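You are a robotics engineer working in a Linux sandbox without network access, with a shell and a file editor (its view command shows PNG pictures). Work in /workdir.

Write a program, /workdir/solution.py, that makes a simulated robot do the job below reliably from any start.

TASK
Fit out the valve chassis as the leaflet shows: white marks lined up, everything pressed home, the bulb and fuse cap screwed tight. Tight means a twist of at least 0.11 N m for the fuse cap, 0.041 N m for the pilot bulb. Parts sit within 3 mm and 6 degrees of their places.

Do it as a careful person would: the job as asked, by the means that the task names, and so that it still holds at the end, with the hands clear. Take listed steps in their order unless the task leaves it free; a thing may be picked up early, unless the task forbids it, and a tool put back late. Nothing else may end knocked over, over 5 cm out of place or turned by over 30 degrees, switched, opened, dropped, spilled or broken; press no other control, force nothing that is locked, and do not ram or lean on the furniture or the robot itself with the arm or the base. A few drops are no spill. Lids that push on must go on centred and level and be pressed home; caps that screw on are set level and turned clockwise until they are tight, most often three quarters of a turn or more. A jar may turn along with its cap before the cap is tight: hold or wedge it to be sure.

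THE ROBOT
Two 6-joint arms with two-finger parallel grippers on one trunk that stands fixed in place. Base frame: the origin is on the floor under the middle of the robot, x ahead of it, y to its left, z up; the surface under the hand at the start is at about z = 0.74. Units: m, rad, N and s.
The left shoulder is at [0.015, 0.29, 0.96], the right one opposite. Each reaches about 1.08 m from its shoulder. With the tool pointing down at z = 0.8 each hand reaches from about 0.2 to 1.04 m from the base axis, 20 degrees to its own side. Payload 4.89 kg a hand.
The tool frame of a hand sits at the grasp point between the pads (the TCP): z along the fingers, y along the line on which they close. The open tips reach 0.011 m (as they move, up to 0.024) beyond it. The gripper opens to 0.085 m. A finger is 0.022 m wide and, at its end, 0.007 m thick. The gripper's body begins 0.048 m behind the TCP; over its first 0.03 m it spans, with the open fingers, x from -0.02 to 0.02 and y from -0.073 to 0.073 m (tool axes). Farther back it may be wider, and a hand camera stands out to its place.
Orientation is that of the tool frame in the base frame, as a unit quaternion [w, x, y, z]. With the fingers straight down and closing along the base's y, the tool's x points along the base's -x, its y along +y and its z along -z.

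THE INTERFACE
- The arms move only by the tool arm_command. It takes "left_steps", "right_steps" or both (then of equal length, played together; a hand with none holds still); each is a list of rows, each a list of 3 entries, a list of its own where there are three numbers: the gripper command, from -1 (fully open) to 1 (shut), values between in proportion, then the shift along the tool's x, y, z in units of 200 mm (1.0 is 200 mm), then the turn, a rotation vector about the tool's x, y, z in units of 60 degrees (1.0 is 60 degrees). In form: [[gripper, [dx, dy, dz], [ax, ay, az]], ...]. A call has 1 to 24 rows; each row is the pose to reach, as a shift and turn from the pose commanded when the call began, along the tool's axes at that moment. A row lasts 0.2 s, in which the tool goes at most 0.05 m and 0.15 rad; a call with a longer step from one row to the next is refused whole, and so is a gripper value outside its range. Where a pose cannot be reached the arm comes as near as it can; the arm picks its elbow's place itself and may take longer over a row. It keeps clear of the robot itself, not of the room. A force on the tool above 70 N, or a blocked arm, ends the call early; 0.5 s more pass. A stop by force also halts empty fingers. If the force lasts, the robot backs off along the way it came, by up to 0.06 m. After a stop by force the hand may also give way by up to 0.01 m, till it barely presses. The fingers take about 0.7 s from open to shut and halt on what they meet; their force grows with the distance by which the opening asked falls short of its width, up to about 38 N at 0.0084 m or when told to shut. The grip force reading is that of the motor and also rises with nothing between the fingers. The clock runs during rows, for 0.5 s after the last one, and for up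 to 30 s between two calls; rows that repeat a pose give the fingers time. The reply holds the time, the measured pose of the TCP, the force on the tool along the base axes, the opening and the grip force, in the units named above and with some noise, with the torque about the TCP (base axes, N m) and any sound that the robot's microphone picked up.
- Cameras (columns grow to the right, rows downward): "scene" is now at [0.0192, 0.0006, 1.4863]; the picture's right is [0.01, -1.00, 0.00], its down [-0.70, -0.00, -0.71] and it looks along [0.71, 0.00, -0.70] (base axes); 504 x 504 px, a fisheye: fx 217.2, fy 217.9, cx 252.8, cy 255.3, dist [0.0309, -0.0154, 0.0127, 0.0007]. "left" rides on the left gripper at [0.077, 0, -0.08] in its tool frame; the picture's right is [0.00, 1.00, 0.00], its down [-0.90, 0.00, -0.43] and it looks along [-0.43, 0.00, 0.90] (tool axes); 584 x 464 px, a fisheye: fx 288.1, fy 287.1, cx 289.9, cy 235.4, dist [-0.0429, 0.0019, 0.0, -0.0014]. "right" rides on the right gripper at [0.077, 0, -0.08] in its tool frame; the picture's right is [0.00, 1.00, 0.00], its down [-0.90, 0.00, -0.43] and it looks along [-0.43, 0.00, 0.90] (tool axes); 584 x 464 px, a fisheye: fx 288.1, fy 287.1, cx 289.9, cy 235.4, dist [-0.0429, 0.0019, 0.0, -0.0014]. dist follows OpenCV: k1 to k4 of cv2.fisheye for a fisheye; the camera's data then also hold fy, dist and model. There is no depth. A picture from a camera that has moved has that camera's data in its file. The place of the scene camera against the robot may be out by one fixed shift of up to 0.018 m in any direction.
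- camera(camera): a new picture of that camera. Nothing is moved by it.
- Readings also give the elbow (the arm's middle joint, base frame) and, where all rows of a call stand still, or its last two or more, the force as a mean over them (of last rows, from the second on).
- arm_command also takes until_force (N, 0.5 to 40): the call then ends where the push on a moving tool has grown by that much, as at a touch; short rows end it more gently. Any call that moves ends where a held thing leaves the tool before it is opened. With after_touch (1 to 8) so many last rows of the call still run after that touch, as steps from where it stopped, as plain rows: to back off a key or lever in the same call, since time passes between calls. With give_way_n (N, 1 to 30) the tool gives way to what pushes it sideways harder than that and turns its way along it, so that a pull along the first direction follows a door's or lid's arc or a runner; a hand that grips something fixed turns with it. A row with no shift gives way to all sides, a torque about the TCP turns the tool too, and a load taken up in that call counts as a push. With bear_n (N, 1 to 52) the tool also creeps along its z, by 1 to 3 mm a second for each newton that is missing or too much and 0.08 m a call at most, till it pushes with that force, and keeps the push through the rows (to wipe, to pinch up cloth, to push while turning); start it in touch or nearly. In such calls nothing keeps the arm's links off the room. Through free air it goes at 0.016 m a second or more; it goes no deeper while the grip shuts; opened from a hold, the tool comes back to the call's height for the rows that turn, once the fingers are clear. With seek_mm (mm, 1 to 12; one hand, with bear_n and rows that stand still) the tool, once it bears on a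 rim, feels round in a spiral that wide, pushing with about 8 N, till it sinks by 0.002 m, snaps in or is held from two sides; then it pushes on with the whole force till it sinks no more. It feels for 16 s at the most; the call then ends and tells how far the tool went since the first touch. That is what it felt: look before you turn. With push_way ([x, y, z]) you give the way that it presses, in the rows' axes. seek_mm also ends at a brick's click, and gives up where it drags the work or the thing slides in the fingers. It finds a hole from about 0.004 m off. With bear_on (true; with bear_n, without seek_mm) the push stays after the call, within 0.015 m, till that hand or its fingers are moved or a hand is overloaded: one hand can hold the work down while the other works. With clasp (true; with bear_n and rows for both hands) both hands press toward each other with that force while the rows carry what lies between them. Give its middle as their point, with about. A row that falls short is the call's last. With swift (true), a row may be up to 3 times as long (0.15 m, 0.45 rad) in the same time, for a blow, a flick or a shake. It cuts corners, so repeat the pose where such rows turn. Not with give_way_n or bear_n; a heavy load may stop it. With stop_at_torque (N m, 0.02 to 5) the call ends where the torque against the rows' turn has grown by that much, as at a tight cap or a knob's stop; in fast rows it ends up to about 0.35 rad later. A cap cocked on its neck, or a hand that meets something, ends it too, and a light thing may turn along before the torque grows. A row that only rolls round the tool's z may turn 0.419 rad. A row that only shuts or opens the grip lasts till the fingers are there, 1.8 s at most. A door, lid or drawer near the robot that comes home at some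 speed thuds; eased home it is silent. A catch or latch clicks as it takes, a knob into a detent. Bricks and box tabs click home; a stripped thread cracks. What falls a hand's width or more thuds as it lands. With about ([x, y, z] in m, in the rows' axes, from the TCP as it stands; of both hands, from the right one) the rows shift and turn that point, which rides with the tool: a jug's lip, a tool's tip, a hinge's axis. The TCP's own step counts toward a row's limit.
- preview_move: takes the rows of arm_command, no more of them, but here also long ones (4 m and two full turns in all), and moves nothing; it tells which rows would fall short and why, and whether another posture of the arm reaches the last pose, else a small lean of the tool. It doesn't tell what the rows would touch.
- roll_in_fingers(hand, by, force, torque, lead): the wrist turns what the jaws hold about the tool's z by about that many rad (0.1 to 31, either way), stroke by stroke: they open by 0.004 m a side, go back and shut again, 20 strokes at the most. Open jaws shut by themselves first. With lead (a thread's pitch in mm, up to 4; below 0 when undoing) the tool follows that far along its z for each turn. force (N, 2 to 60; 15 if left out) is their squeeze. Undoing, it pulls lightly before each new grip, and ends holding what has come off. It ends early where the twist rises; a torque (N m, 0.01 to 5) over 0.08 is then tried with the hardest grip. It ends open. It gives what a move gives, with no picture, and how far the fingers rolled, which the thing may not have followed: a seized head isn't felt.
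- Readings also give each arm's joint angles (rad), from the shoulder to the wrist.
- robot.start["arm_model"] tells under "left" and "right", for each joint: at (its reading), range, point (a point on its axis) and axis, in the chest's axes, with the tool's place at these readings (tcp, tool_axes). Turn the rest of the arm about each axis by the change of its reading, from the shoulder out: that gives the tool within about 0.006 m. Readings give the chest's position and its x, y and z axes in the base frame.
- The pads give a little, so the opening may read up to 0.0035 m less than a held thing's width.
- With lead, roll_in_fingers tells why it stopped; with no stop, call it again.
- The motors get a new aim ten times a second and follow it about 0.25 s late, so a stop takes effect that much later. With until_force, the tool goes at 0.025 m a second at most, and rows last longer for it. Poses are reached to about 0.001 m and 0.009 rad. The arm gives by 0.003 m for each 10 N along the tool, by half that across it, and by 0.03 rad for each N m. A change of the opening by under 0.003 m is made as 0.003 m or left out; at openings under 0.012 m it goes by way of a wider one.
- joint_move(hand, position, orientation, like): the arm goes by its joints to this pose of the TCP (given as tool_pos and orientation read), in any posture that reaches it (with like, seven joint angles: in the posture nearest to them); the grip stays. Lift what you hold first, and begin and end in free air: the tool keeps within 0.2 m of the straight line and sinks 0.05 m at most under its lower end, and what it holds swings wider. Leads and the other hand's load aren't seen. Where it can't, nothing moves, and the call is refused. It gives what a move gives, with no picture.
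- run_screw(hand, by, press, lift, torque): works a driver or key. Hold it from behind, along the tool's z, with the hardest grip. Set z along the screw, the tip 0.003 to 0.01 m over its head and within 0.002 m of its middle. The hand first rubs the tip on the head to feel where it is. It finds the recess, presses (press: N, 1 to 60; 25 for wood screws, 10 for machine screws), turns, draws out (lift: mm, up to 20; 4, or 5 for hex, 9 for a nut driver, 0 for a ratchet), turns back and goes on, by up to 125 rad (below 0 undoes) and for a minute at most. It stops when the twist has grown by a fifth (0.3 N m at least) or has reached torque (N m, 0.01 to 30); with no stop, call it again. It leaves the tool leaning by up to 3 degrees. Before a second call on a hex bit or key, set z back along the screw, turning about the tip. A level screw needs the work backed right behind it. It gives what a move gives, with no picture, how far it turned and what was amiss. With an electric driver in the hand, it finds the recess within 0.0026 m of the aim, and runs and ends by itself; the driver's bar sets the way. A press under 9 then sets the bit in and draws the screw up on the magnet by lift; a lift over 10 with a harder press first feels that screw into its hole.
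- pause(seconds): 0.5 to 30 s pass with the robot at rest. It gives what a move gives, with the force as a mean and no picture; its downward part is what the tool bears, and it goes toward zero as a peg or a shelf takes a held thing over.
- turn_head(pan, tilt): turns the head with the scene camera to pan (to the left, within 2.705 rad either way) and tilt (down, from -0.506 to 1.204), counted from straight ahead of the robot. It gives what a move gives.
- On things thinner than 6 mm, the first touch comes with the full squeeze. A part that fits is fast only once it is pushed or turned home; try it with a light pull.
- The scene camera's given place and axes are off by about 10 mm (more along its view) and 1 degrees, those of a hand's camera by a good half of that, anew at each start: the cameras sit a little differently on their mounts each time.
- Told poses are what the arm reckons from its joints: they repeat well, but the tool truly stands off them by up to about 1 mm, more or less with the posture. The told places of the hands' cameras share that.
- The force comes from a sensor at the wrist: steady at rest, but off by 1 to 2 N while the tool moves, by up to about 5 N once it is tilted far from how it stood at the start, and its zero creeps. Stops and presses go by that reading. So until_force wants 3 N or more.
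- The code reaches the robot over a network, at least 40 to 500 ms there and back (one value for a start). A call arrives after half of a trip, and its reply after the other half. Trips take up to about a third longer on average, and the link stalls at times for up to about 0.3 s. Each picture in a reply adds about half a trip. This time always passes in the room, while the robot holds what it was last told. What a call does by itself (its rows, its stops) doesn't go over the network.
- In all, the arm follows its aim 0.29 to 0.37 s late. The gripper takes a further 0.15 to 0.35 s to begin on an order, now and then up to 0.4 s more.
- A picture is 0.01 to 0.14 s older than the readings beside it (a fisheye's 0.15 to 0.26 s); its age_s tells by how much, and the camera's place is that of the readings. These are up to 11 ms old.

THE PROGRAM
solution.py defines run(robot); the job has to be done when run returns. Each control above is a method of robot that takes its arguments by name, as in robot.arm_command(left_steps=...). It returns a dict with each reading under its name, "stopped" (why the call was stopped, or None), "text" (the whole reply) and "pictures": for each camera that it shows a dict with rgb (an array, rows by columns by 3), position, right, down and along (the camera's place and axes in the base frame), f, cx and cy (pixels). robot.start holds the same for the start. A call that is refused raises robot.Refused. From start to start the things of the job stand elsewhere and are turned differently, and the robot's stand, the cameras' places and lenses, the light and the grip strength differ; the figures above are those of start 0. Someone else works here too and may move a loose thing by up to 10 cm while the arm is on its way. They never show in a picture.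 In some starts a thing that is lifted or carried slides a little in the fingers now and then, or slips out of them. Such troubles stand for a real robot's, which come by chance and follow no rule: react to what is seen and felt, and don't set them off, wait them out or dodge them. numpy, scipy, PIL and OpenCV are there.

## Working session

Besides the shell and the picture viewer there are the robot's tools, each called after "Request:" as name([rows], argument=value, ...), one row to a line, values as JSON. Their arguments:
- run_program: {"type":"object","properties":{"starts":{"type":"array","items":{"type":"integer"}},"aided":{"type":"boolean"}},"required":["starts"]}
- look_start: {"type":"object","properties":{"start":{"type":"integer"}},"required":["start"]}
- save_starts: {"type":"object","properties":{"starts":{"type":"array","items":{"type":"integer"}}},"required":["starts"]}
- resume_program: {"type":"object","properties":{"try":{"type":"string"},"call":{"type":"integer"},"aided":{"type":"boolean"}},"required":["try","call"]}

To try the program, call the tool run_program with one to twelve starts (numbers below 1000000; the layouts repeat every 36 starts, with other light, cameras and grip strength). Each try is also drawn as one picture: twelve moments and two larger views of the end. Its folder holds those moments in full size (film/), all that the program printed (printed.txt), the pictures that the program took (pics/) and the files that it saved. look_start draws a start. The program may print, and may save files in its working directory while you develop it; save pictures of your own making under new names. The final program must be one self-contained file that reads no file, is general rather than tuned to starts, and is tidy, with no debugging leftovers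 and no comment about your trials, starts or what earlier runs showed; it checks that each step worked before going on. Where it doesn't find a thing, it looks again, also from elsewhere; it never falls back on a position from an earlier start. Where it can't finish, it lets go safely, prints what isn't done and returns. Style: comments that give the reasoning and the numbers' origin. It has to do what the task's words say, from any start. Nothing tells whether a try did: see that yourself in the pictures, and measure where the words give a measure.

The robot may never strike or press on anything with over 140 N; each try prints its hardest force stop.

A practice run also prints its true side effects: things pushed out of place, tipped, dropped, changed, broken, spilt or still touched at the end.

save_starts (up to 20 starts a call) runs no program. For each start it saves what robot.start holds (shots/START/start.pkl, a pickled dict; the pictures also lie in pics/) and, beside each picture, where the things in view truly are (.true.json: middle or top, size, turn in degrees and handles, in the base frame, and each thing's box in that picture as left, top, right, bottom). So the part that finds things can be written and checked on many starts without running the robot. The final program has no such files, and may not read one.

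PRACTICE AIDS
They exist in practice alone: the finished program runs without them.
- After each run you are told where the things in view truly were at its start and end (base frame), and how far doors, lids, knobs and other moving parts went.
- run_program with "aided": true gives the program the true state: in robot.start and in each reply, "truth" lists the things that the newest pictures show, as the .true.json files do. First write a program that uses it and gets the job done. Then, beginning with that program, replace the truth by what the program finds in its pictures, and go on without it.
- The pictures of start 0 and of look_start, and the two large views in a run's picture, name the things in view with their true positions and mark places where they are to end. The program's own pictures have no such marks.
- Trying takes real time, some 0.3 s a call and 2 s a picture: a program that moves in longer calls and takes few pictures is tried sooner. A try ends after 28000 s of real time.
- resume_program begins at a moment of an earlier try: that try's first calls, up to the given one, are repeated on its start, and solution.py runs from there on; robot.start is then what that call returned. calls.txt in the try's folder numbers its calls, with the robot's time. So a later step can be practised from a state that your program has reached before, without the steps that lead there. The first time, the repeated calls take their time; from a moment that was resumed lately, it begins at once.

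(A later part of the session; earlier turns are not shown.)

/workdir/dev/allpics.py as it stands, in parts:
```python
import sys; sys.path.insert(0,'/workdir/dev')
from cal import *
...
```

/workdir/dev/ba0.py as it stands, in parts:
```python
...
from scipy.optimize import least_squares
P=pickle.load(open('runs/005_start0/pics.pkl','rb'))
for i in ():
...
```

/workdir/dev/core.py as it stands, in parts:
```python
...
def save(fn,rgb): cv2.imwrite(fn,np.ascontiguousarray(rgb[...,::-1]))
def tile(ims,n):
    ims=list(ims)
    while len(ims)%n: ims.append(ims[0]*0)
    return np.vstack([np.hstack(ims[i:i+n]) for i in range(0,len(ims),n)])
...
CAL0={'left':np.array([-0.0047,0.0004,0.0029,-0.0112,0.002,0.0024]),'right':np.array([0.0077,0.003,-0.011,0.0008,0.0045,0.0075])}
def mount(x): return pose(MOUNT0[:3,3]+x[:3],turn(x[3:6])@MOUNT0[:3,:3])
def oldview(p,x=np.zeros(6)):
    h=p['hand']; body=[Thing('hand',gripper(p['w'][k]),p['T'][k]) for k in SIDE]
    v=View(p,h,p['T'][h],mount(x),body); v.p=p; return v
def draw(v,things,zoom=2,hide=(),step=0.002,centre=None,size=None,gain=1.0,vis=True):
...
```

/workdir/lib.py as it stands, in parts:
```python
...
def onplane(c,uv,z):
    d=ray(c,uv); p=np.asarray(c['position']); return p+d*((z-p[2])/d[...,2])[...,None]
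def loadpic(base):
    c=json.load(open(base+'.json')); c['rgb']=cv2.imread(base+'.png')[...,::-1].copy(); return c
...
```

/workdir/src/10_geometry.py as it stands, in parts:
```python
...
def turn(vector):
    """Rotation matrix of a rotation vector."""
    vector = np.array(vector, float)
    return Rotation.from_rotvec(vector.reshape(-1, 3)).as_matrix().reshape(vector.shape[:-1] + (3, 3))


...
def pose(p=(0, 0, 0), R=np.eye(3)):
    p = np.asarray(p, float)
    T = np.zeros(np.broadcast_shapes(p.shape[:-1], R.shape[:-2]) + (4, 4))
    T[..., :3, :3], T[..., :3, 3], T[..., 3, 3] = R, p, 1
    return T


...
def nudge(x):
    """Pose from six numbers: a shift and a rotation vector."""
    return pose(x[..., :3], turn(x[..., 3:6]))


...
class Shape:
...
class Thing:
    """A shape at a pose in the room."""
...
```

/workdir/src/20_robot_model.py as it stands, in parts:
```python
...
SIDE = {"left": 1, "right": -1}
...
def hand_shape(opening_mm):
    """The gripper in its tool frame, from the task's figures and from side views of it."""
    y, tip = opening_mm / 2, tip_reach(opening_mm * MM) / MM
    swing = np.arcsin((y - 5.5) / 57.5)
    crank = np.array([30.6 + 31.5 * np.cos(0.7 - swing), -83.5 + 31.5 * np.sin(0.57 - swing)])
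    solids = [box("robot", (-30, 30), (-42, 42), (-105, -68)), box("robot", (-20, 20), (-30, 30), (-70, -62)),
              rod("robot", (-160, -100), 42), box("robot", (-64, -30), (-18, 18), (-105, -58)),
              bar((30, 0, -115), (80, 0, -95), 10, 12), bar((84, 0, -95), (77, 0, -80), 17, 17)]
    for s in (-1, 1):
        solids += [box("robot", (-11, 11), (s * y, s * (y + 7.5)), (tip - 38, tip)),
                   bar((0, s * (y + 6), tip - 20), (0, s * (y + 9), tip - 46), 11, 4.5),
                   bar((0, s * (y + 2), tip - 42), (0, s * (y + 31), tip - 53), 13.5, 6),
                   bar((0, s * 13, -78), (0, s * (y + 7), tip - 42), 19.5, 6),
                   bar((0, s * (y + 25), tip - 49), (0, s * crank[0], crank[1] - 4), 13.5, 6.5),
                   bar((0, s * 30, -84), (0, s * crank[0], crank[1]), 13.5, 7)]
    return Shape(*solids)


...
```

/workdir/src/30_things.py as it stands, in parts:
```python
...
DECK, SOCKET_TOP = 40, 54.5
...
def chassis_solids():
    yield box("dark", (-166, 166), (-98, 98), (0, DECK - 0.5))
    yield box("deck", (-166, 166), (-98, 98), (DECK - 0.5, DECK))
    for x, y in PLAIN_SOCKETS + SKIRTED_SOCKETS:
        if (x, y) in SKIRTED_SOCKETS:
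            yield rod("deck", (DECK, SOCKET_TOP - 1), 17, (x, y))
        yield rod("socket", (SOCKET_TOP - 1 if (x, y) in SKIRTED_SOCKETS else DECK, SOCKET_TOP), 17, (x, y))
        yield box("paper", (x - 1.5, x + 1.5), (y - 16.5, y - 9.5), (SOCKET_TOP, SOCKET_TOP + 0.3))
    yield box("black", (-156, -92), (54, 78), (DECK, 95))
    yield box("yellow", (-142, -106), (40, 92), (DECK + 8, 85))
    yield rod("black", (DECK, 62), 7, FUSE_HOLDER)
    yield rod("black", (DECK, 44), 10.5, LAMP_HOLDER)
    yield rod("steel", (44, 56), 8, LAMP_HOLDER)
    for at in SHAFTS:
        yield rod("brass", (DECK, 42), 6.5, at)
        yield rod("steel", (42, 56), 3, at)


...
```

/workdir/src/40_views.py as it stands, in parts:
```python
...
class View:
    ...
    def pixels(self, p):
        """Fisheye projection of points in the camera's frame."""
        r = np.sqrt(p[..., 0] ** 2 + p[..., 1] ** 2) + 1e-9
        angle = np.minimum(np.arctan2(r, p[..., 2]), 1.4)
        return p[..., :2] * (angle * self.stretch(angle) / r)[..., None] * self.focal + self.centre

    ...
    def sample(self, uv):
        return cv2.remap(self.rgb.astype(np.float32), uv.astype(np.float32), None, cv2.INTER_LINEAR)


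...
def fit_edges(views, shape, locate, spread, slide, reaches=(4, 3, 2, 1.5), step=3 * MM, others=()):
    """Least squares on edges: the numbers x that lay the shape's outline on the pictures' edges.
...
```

View /workdir/tmp/a.png

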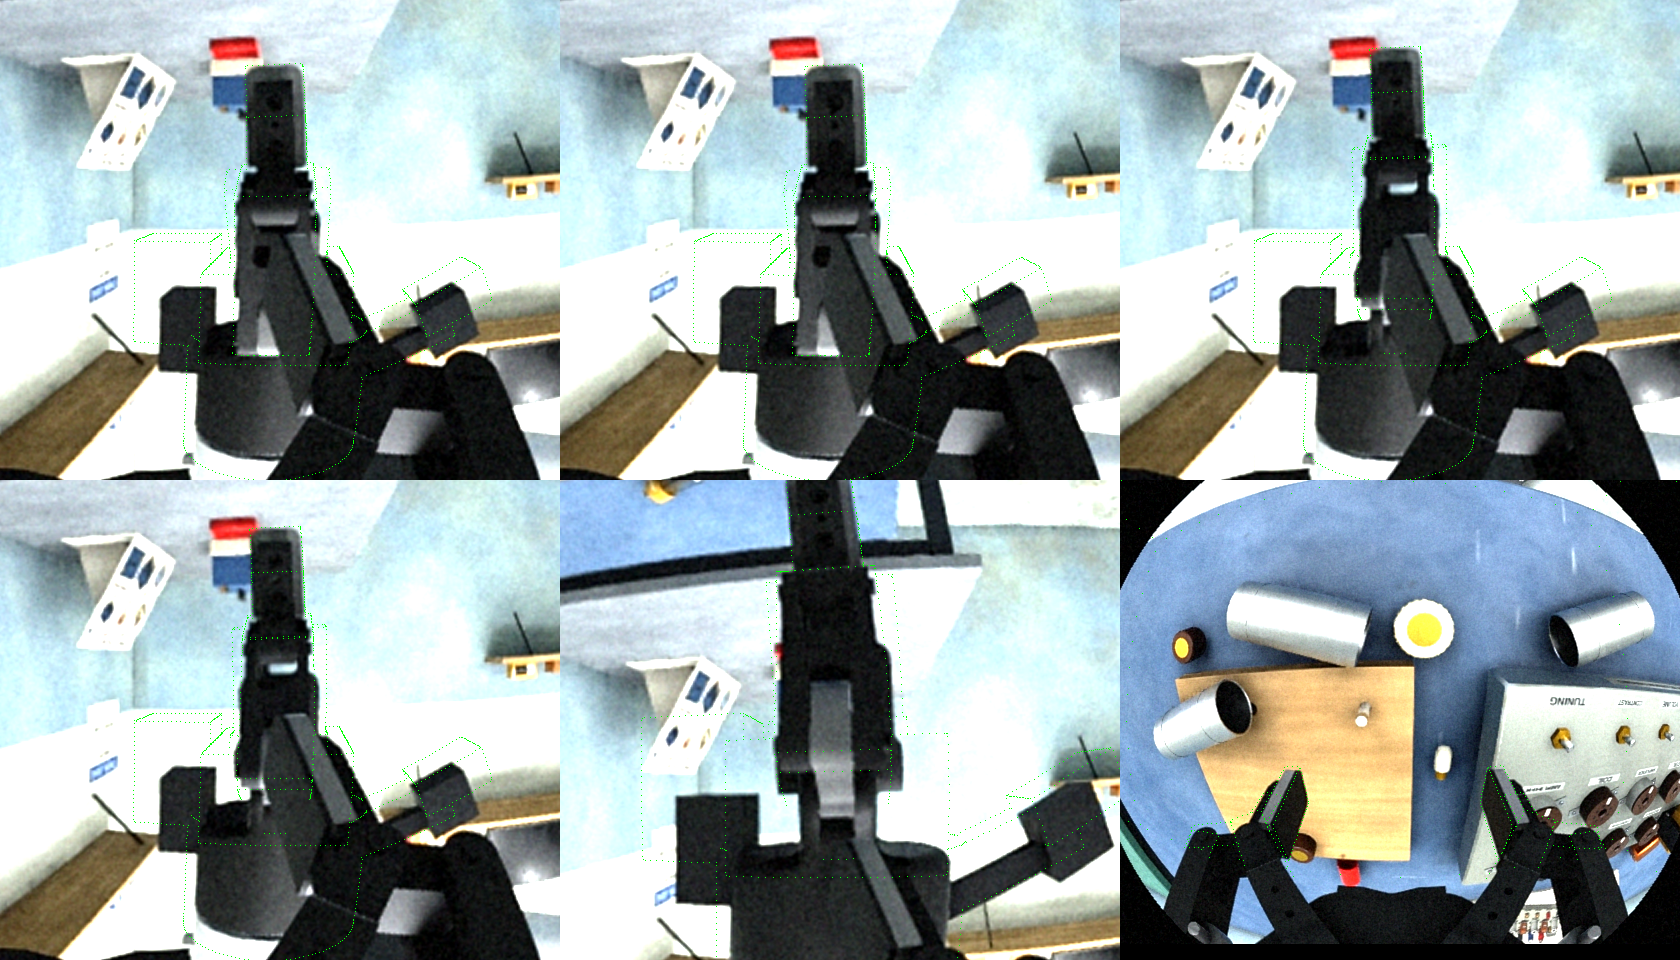

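```bash
cd /workdir; python - <<'E'
s=open('src/20_robot_model.py').read()
a=s.index('    solids = [box("robot", (-30'); b=s.index('    for s in (-1, 1):\n        solids')
s=s[:a]+'''    solids = [box("robot", (-17, 17), (-38, 38), (-100, -75)), box("robot", (-17, 17), (-22, 22), (-75, -67)),
              rod("robot", (-160, -96), 39), box("robot", (-52, -26), (-16, 16), (-116, -80)),
              bar((35, 0, -117), (72, 0, -100), 6, 8), bar((89, 0, -107), (77, 0, -80), 15, 15)]
'''+s[b:]
open('src/20_robot_model.py','w').write(s)
E
cat > /tmp/v.py <<'E'
import sys; sys.path.insert(0,'/workdir/dev')
from core import *
P=pickle.load(open('runs/012_start0/pics.pkl','rb'))
ims=[]
for p in (P[2],P[7],P[0]):
    v=oldview(p,CAL0[p['hand']]); ims.append(draw(v,[v.body[list(SIDE).index(p['hand'])]],zoom=2,gain=3,vis=False,step=0.001)[480:,:700])
P=pickle.load(open('runs/005_start0/pics.pkl','rb'))
V=[oldview(p) for p in P if p['tag']=='chassis']
C0=pose([0.783,-0.07,0.74],turn(-90*DEG*Z))
def locate(x,v):
    k=list(SIDE).index(v.hand)
    return pose(x[12:15]*SIDE[v.hand])@v.tool@mount(x[6*k:6*k+6]), C0@nudge(x[15:21])
t=time.time(); f=fit_edges(V,SHAPES['chassis'],locate,[.01]*3+[.02]*3+[.01]*3+[.02]*3+[.002]*3+[.01]*3+[.01,.01,.05],slide=20,reaches=(8,5,3,2,1.5)); print(time.time()-t,f.x*1000,f.support)
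for v in V: v.camera,C=locate(f.x,v)
pickle.dump(f.x,open('tmp/x0.pkl','wb'))
save('tmp/a.png',tile(ims,3)); ch=Thing('c',SHAPES['chassis'],C)
save('tmp/b.png',tile([draw(V[k],[ch],zoom=3,hide=V[k].body,centre=c,size=(1000,620)) for k,c in((7,[0.76,0.02,0.78]),(3,[0.8,0.0,0.78]),(5,[0.75,-0.16,0.78]),(18,[0.78,0.03,0.78]))],2))
E
python /tmp/v.py
```

```text
4.025872468948364 [-5.115  1.084  4.909 -7.89   2.866  4.062 -3.261  3.949 -9.568  9.622 60.855  6.617  0.139  0.784  4.349 -0.64  -0.108  3.142  4.29   0.277 -2.403] [0.227 0.269 0.31  0.291 0.315 0.349 0.289 0.347 0.273 0.283 0.347 0.384 0.822 0.795 0.797 0.761 0.781 0.621 0.566 0.537]
```

View /workdir/tmp/a.png

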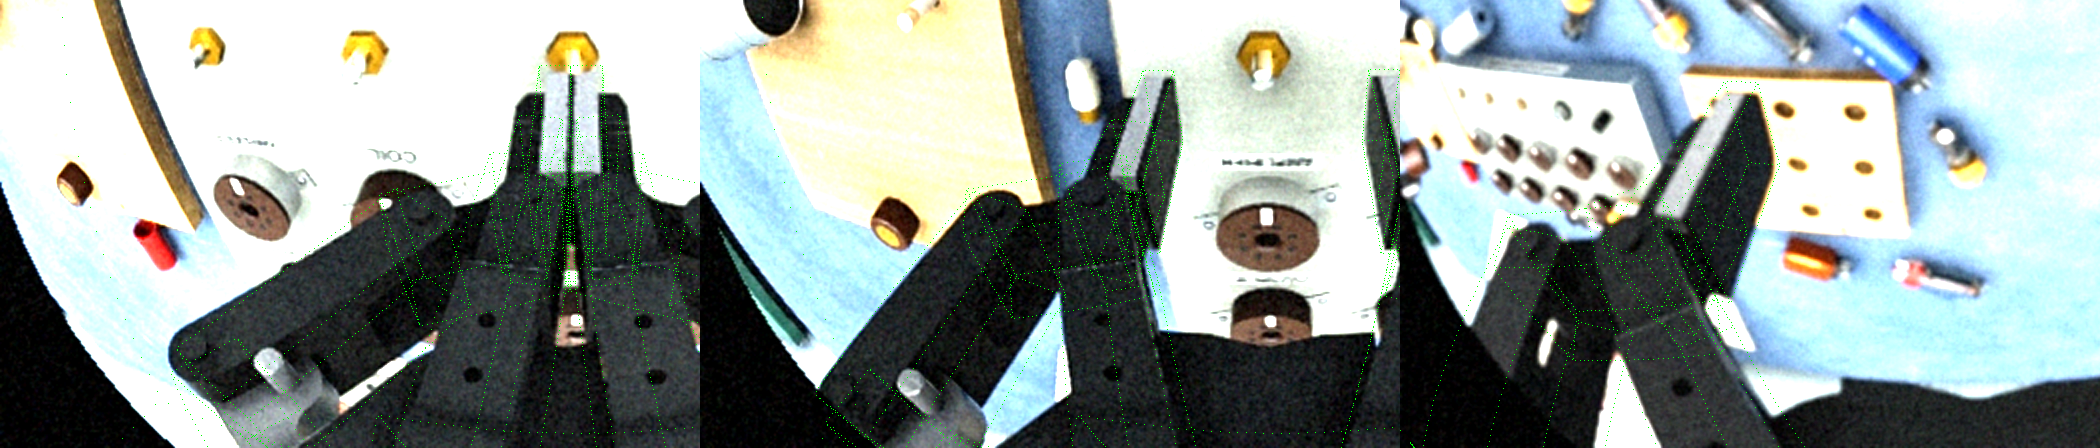

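View /workdir/tmp/b.png

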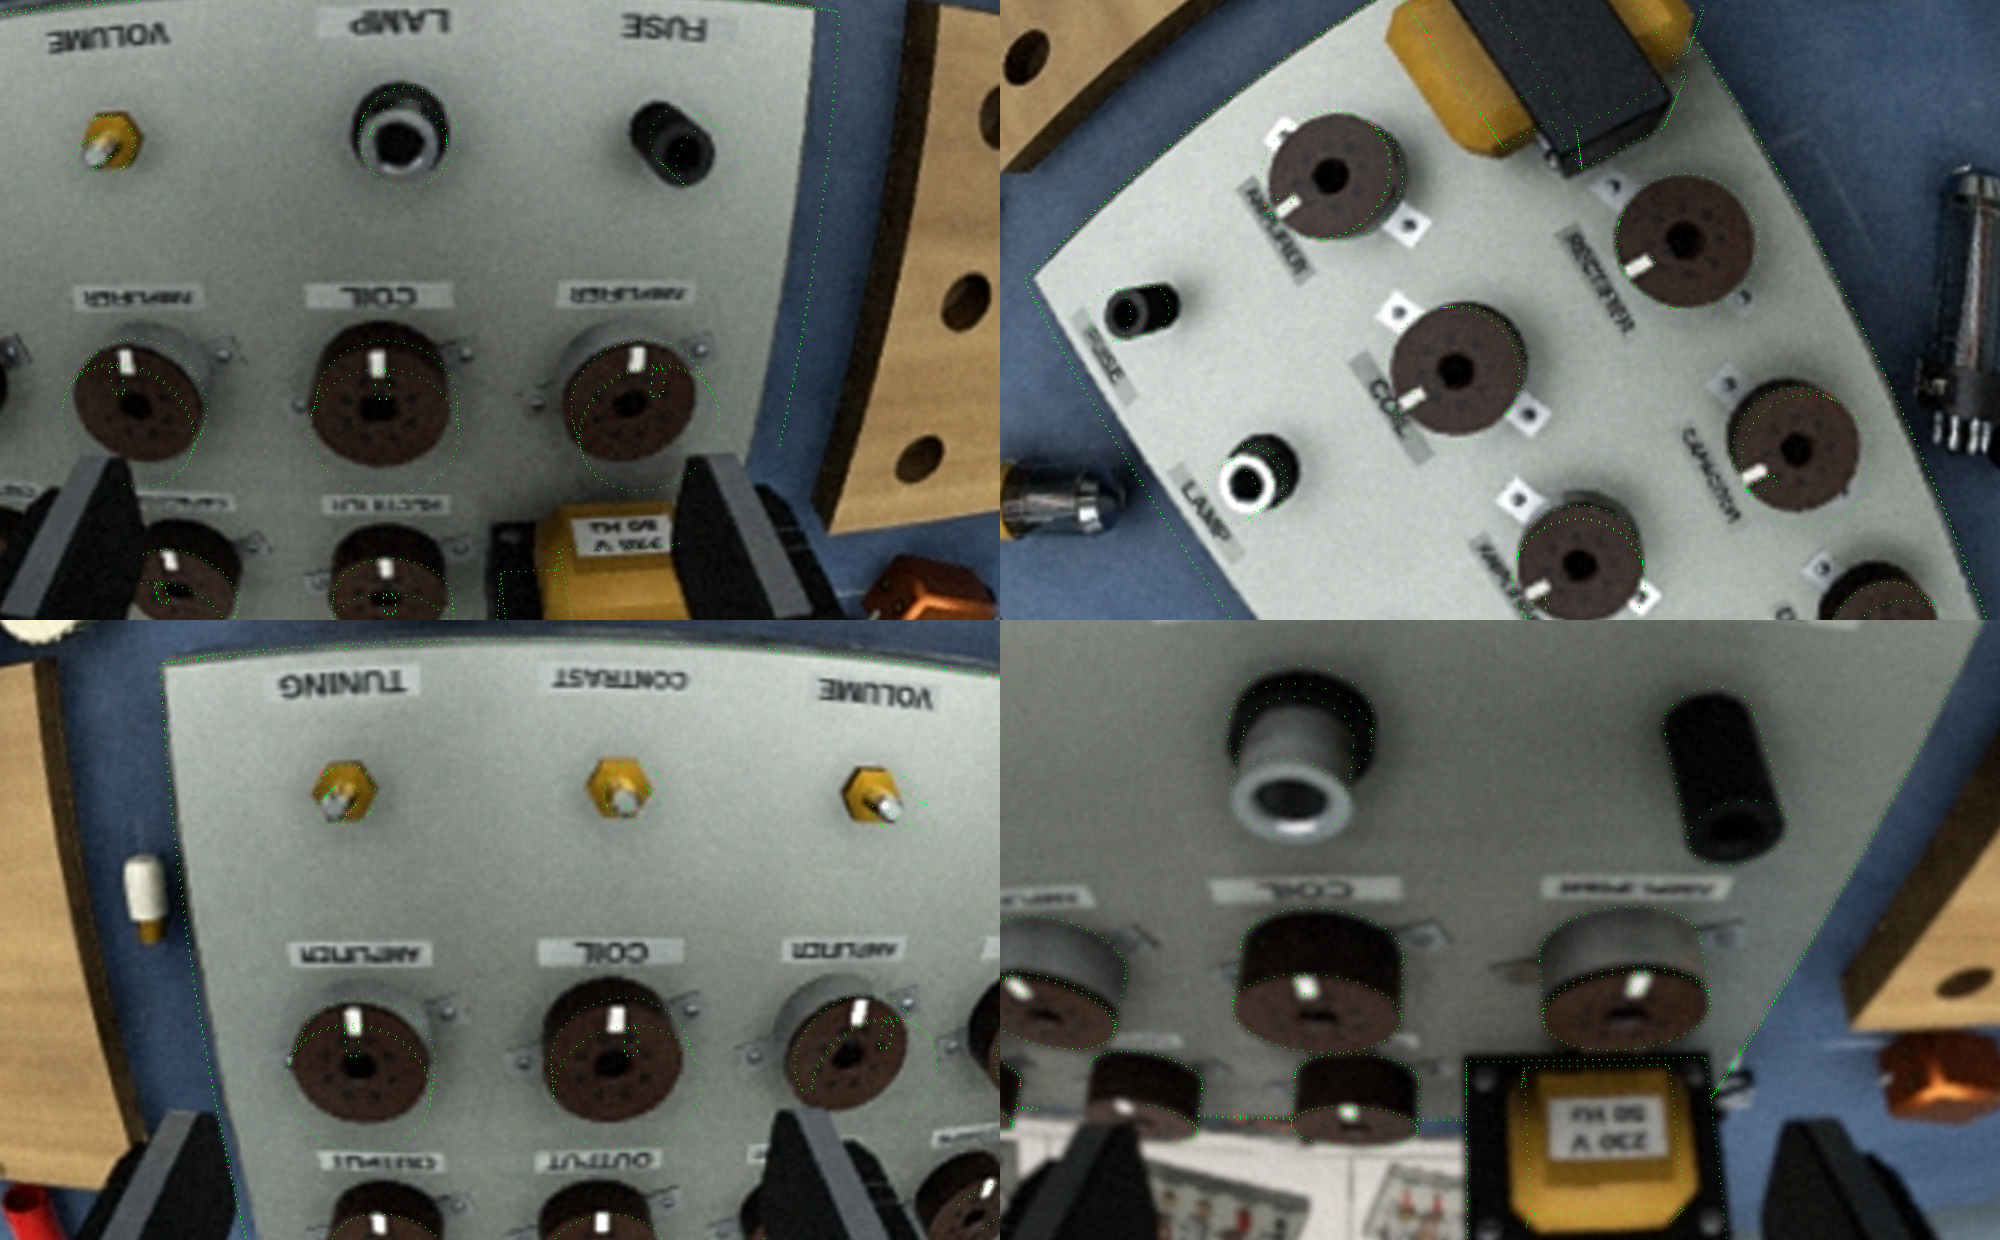

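```bash
cd /workdir; cat > /tmp/v.py <<'E'
import sys; sys.path.insert(0,'/workdir/dev')
from core import *
P=pickle.load(open('runs/005_start0/pics.pkl','rb'))
V=[oldview(p) for p in P if p['tag']=='chassis']
C0=pose([0.783,-0.07,0.74],turn(-90*DEG*Z))
x0=np.r_[CAL0['left'],CAL0['right'],np.zeros(9)]
def locate(x,v):
    x=x+x0; k=list(SIDE).index(v.hand)
    return pose(x[12:15]*SIDE[v.hand])@v.tool@mount(x[6*k:6*k+6]), C0@nudge(x[15:21])
t=time.time(); f=fit_edges(V,SHAPES['chassis'],locate,[.01]*3+[.02]*3+[.01]*3+[.02]*3+[.002]*3+[.01]*3+[.01,.01,.05],slide=4,reaches=(4,3,2,1.5)); print(time.time()-t,(f.x+x0)*1000,f.support)
for v in V: v.camera,C=locate(f.x,v)
pickle.dump(f.x+x0,open('tmp/x0.pkl','wb'))
ch=Thing('c',SHAPES['chassis'],C)
for v in V: # per-view refinement
    g=fit_edges([v],SHAPES['chassis'],lambda x,v:(v.camera@nudge(x),C),[.001]*3+[.003]*3,0,(2,1.5)); print((g.x*1000).round(1),g.support.round(2),end=' | '); v.camera=v.camera@nudge(g.x)
print()
for i,s in enumerate(SHAPES['chassis'].solids):
    rest=Thing('',Shape(*[o for o in SHAPES['chassis'].solids if o is not s]),C)
    def loc(x,v):
        sc=1+np.array([x[3],x[3] if s.radii else x[4],x[5]])/s.half
        return v.camera, C@s.T@pose(x[:3],np.diag(sc))@inv(s.T)
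    W=[v for v in V if fit_edges([v],Shape(s),loc,[1e-6]*6,0,(1.5,),step=0.001 if s.half.max()<0.05 else 0.005,others=[rest]).support[0]>0]
    big=s.colour in('yellow',) or (s.colour=='black' and not s.radii)
    g=fit_edges(W,Shape(s),loc,[.003]*5+[.003 if s.half[2]>0.0006 else 1e-6],0,(6,4,3,2) if big else (3,2,1.5),step=0.001 if s.half.max()<0.05 else 0.005,others=[rest])
    c=(s.T[:3,3]+g.x[:3])*1000; h=(s.half+g.x[[3,3 if s.radii else 4,5]])*1000
    print(s.colour,len(W),c[:2].round(1),h[:2].round(1),'z %.1f %.1f'%(c[2]-h[2],c[2]+h[2]),g.support.mean().round(2))
E
python /tmp/v.py
```

```text
2.704596996307373 [ -5.217   0.912   3.809  -7.931   3.313   1.719   6.843   2.866 -11.157   0.536   7.803   6.857   0.307   0.116   0.649  -0.014   0.097   0.457   1.482  -0.149   0.095] [0.869 0.826 0.856 0.814 0.851 0.766 0.726 0.751 0.799 0.794 0.67  0.719 0.814 0.784 0.797 0.761 0.79  0.637 0.515 0.546]
[ 0.1  0.5 -0.1  1.7 -0.5  0.5] [0.87] | [-0.7  0.1 -0.   0.1  2.  -0.5] [0.85] | [ 0.1 -0.2  0.  -0.5 -0.2  0.3] [0.85] | [-0.3  0.3  0.   1.   0.8  0.8] [0.81] | [-0.   0.3  0.   0.6  0.1 -0.6] [0.85] | [ 0.2  0.2  0.1  0.8  0.3 -0.3] [0.78] | [-0.  -0.2 -0.1 -1.1 -0.7 -0.7] [0.72] | [ 0.2 -0.   0.1  1.5 -0.3  0.8] [0.77] | [0.1 0.3 0.  1.5 0.  2.2] [0.8] | [ 0.   0.3  0.1  0.9  0.1 -0.1] [0.81] | [-0.2  0.2  0.2  0.5  1.2 -1.2] [0.67] | [ 0.2 -0.2 -0.3 -0.5 -0.6 -0.8] [0.73] | [-0.5  0.1 -0.   0.1  2.   0.8] [0.81] | [-0.4 -0.  -0.1  0.4  1.4  1.1] [0.8] | [ 0.1 -0.3  0.1 -0.9 -0.6 -0.2] [0.8] | [-0.8  0.   0.1  1.1  1.4  1.1] [0.8] | [-0.1  0.2  0.1  0.1  0.5  0.6] [0.81] | [-0.6  0.7 -0.2  3.4  2.2 -3.8] [0.66] | [-0.2  0.4 -0.1  1.4  1.3 -1.9] [0.54] | [-1.   0.   1.  -2.1  4.1 -2.8] [0.6] | 
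dark 20 [-0.   0.1] [166.1  98.2] z 3.6 39.6 0.0
deck 20 [-0.   0.1] [166.1  98.2] z 39.4 39.9 0.89
socket 19 [-61.9  66. ] [17. 17.] z 39.9 54.4 0.93
paper 19 [-62.   52.6] [1.9 3.6] z 54.5 54.8 0.97
socket 20 [-0. 66.] [17. 17.] z 39.9 54.4 0.92
paper 16 [-0.  52.5] [1.8 3.6] z 54.6 54.9 0.96
socket 19 [61.9 66. ] [17. 17.] z 40.1 54.4 0.82
paper 17 [61.9 52.4] [1.8 3.6] z 54.6 54.9 0.89
socket 17 [123.8  65.9] [17. 17.] z 40.3 54.5 0.78
paper 14 [123.9  52.7] [1.9 3.6] z 54.6 54.9 0.85
socket 20 [-61.9   0.1] [17. 17.] z 40.0 54.6 0.92
paper 19 [-61.9 -13.4] [1.8 3.5] z 54.8 55.1 0.97
socket 20 [61.9  0.2] [17. 17.] z 40.1 54.5 0.77
paper 19 [ 61.9 -13.3] [1.8 3.4] z 54.7 55.0 0.91
deck 20 [-123.7    0. ] [17.1 17.1] z 39.6 52.3 0.81
socket 20 [-123.6   -0.1] [17.2 17.2] z 53.7 54.7 0.74
paper 20 [-123.7  -13.4] [1.8 3.5] z 54.9 55.2 0.94
deck 20 [-0.   0.1] [17.1 17.1] z 39.4 52.2 0.79
socket 20 [-0.1  0.2] [17.4 17.4] z 52.7 53.7 0.76
paper 19 [ -0.  -13.2] [1.7 3.4] z 54.7 55.0 0.96
deck 20 [123.7   0.2] [17.1 17.1] z 39.6 52.2 0.81
socket 20 [123.4   0. ] [17.5 17.5] z 53.4 54.4 0.68
paper 20 [123.8 -13.2] [1.8 3.4] z 54.7 55.0 0.87
black 20 [-123.8   62.5] [32.4 12.4] z 39.6 93.8 0.0
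yellow 20 [-122.5   63.7] [20.3 25.8] z 49.1 85.7 0.33
black 20 [-127.7  -65.8] [7. 7.] z 40.5 60.6 0.81
black 20 [-67.8 -65.9] [10.9 10.9] z 40.6 40.9 0.82
steel 20 [-67.9 -65.8] [8.2 8.2] z 45.7 55.5 0.67
brass 20 [ -0.  -65.6] [7.3 7.3] z 41.0 41.1 0.81
steel 20 [ -0.1 -66. ] [2.1 2.1] z 43.0 54.3 0.59
brass 19 [ 61.8 -65.6] [7.3 7.3] z 40.9 41.7 0.77
steel 19 [ 62.1 -66.2] [2.2 2.2] z 42.8 54.3 0.55
brass 17 [123.7 -65.7] [7. 7.] z 40.4 43.8 0.74
steel 17 [124.4 -65.6] [2.4 2.4] z 43.0 53.5 0.62
```

```bash
cd /workdir; python - <<'E'
s=open('src/30_things.py').read()
s=s.replace('(x - 1.5, x + 1.5), (y - 16.5, y - 9.5)','(x - 1.75, x + 1.75), (y - 16.9, y - 9.9)').replace('SOCKET_TOP - 1','SOCKET_TOP - 2')
s=s.replace('(-156, -92), (54, 78), (DECK, 95)','(-156, -92), (50, 75), (DECK, 94.5)').replace('(-142, -106), (40, 92), (DECK + 8, 85)','(-143, -104), (37, 88), (48, 86)')
s=s.replace('(DECK, 62), 7,','(DECK, 61), 7,').replace('(DECK, 44), 10.5,','(DECK, 43), 11,').replace('(44, 56), 8,','(43, 55.5), 8.2,').replace('(DECK, 42), 6.5,','(DECK, 42), 7,').replace('(42, 56), 3,','(42, 55.5), 2.7,')
s=s.replace('''SOCKET_TOP), 17, (x, y))
        yield box''','''SOCKET_TOP), 17, (x, y))
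        yield rod("black", (SOCKET_TOP, SOCKET_TOP + 0.1), 4.3, (x, y), rims=(False, True))
        yield box''')
open('src/30_things.py','w').write(s)
E
cat >> dev/core.py <<'E'
X0=np.array([-5.217,0.912,3.809,-7.931,3.313,1.719,6.843,2.866,-11.157,0.536,7.803,6.857])*1e-3
def view0(p): return oldview(p,X0[:6] if p['hand']=='left' else X0[6:])
def plane(v,o,ex,ey,w,h,res,tick=0.01):
    a,b=np.meshgrid((np.arange(w)-w/2)*res,(np.arange(h)-h/2)*res); P=np.asarray(o)+a[...,None]*ex+b[...,None]*ey
    im=v.sample(v.pixels((P-v.camera[:3,3])@v.camera[:3,:3])).astype(np.uint8)
    for k in range(-60,61):
        x=int(w/2+k*tick/res); y=int(h/2+k*tick/res); n=10 if k%5==0 else 4
        if 0<=x<w: im[:n,x]=im[-n:,x]=im[h//2-n//2:h//2+n//2,x]=(255,255,0)
        if 0<=y<h: im[y,:n]=im[y,-n:]=im[y,w//2-n//2:w//2+n//2]=(255,255,0)
    return im
E
cat > /tmp/v.py <<'E'
import sys; sys.path.insert(0,'/workdir/dev')
from core import *
P=pickle.load(open('runs/006_start0/pics.pkl','rb'))
Q=pickle.load(open('runs/005_start0/pics.pkl','rb'))
ims=[plane(view0(P[8]),[0.77,0.22,0.76],-Y,-X,500,500,0.0005),plane(view0(P[9]),[0.77,-0.37,0.756],-Y,-X,500,500,0.0005),plane(view0(Q[12]),[0.77,-0.37,0.756],-Y,-X,500,500,0.0005)]
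ims+=[np.pad(P[k]['rgb'][::-1,::-1],((18,18),(0,0),(0,0)))[:,42:-42] for k in (8,9,0)]
save('tmp/a.png',tile(ims,3))
for k in (8,9,0,12,17,6,7): print(k,view0(P[k]).camera[:3,3])
E
python /tmp/v.py
```

```text
8 [0.852 0.215 1.015]
9 [ 0.841 -0.318  1.031]
0 [0.479 0.108 1.135]
12 [ 0.79  -0.07   0.986]
17 [ 0.807 -0.066  1.025]
6 [0.868 0.35  1.016]
7 [ 0.857 -0.487  1.032]
```

View /workdir/tmp/a.png

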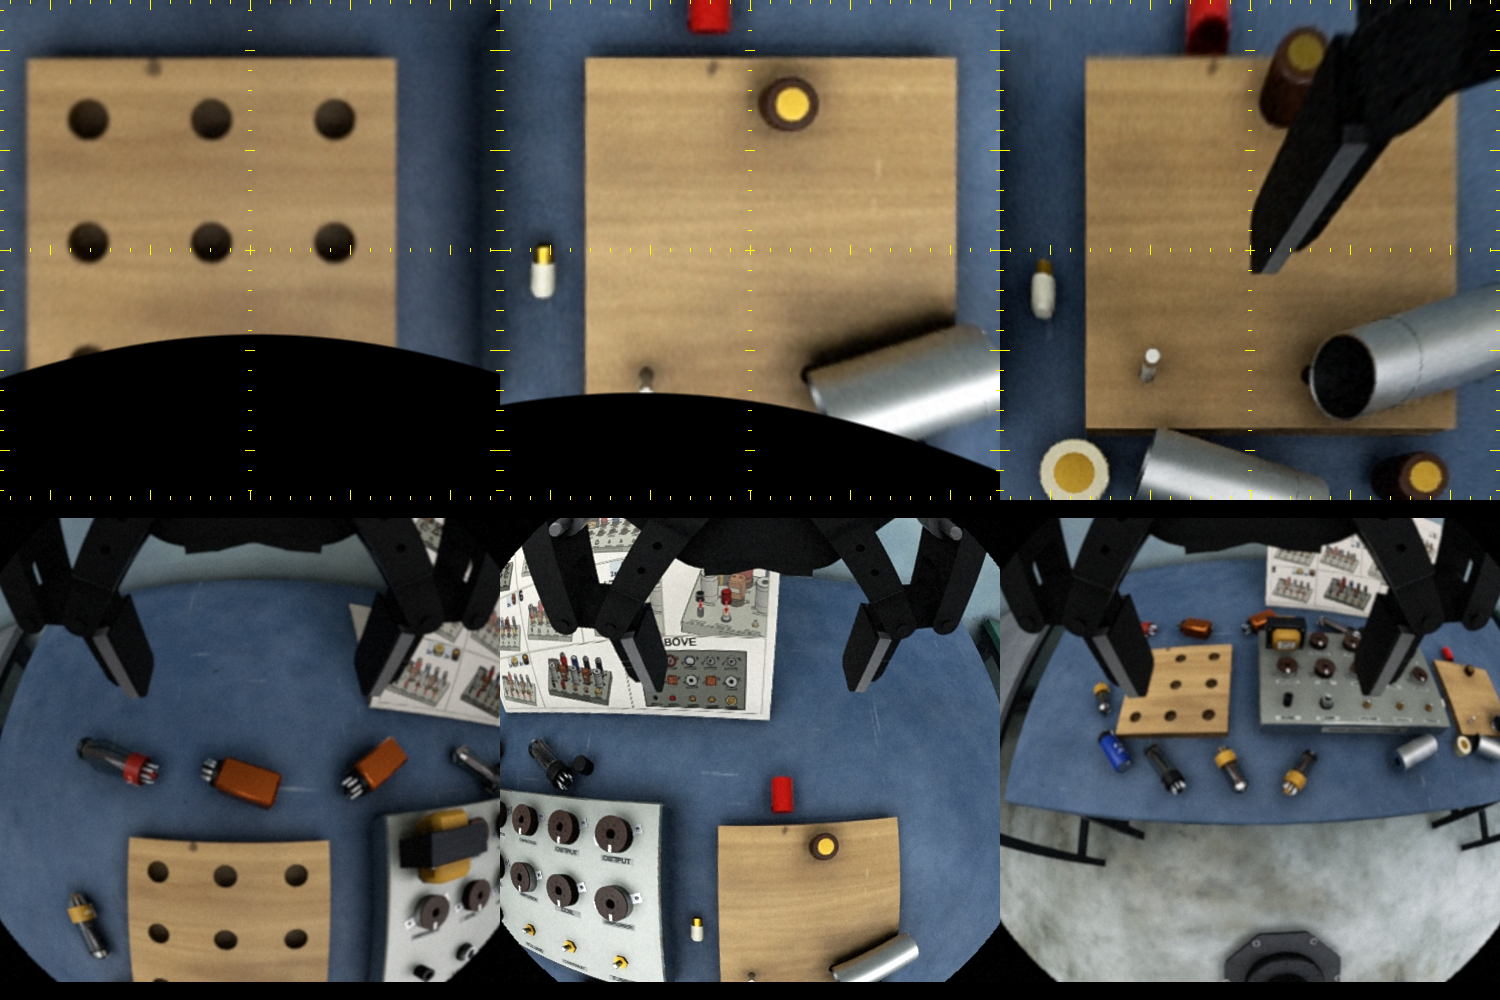

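```bash
cd /workdir; cat > /tmp/v.py <<'E'
import sys; sys.path.insert(0,'/workdir/dev'); sys.path.insert(0,'/workdir')
from core import *
import lib,glob
P=pickle.load(open('runs/006_start0/pics.pkl','rb'))
def onp(v,uv,z):
    c=dict(v.p); c['position']=v.camera[:3,3]; c['right'],c['down'],c['along']=v.camera[:3,:3].T; return lib.onplane(c,uv,z)
print(onp(view0(P[9]),[583-(769-500+42),463-(719-518)],0.74),onp(view0(P[8]),[583-(370+42),463-(708-518)],0.74),onp(view0(P[8]),[583-(349+42),463-(604-518)],0.74))
ims=[]
for f in sorted(glob.glob('runs/003_start0/pics/*right.json'))[1:9]:
    c=lib.loadpic(f[:-5]); print(f[-14:],np.round(c['position'],3),np.round(c['along'],2)); ims.append(cv2.resize(c['rgb'][::-1,::-1],None,fx=.7,fy=.7))
save('tmp/a.png',tile(ims,4))
E
python /tmp/v.py
```

```text
[ 0.987 -0.341  0.74 ] [1.014 0.077 0.74 ] [1.207 0.062 0.74 ]
005_right.json [ 0.781 -0.136  0.978] [ 0.94 -0.   -0.33]
008_right.json [ 0.921 -0.27   0.998] [ 0.94 -0.   -0.33]
012_right.json [ 0.92  -0.18   0.998] [ 0.94 -0.   -0.33]
015_right.json [ 0.92  -0.09   0.998] [ 0.94 -0.   -0.33]
020_right.json [ 0.891 -0.27   0.919] [ 0.94 -0.   -0.33]
023_right.json [ 0.891 -0.18   0.918] [ 0.94 -0.   -0.33]
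027_right.json [ 0.891 -0.09   0.919] [ 0.94 -0.   -0.33]
030_right.json [0.89  0.    0.919] [ 0.94 -0.   -0.33]
```

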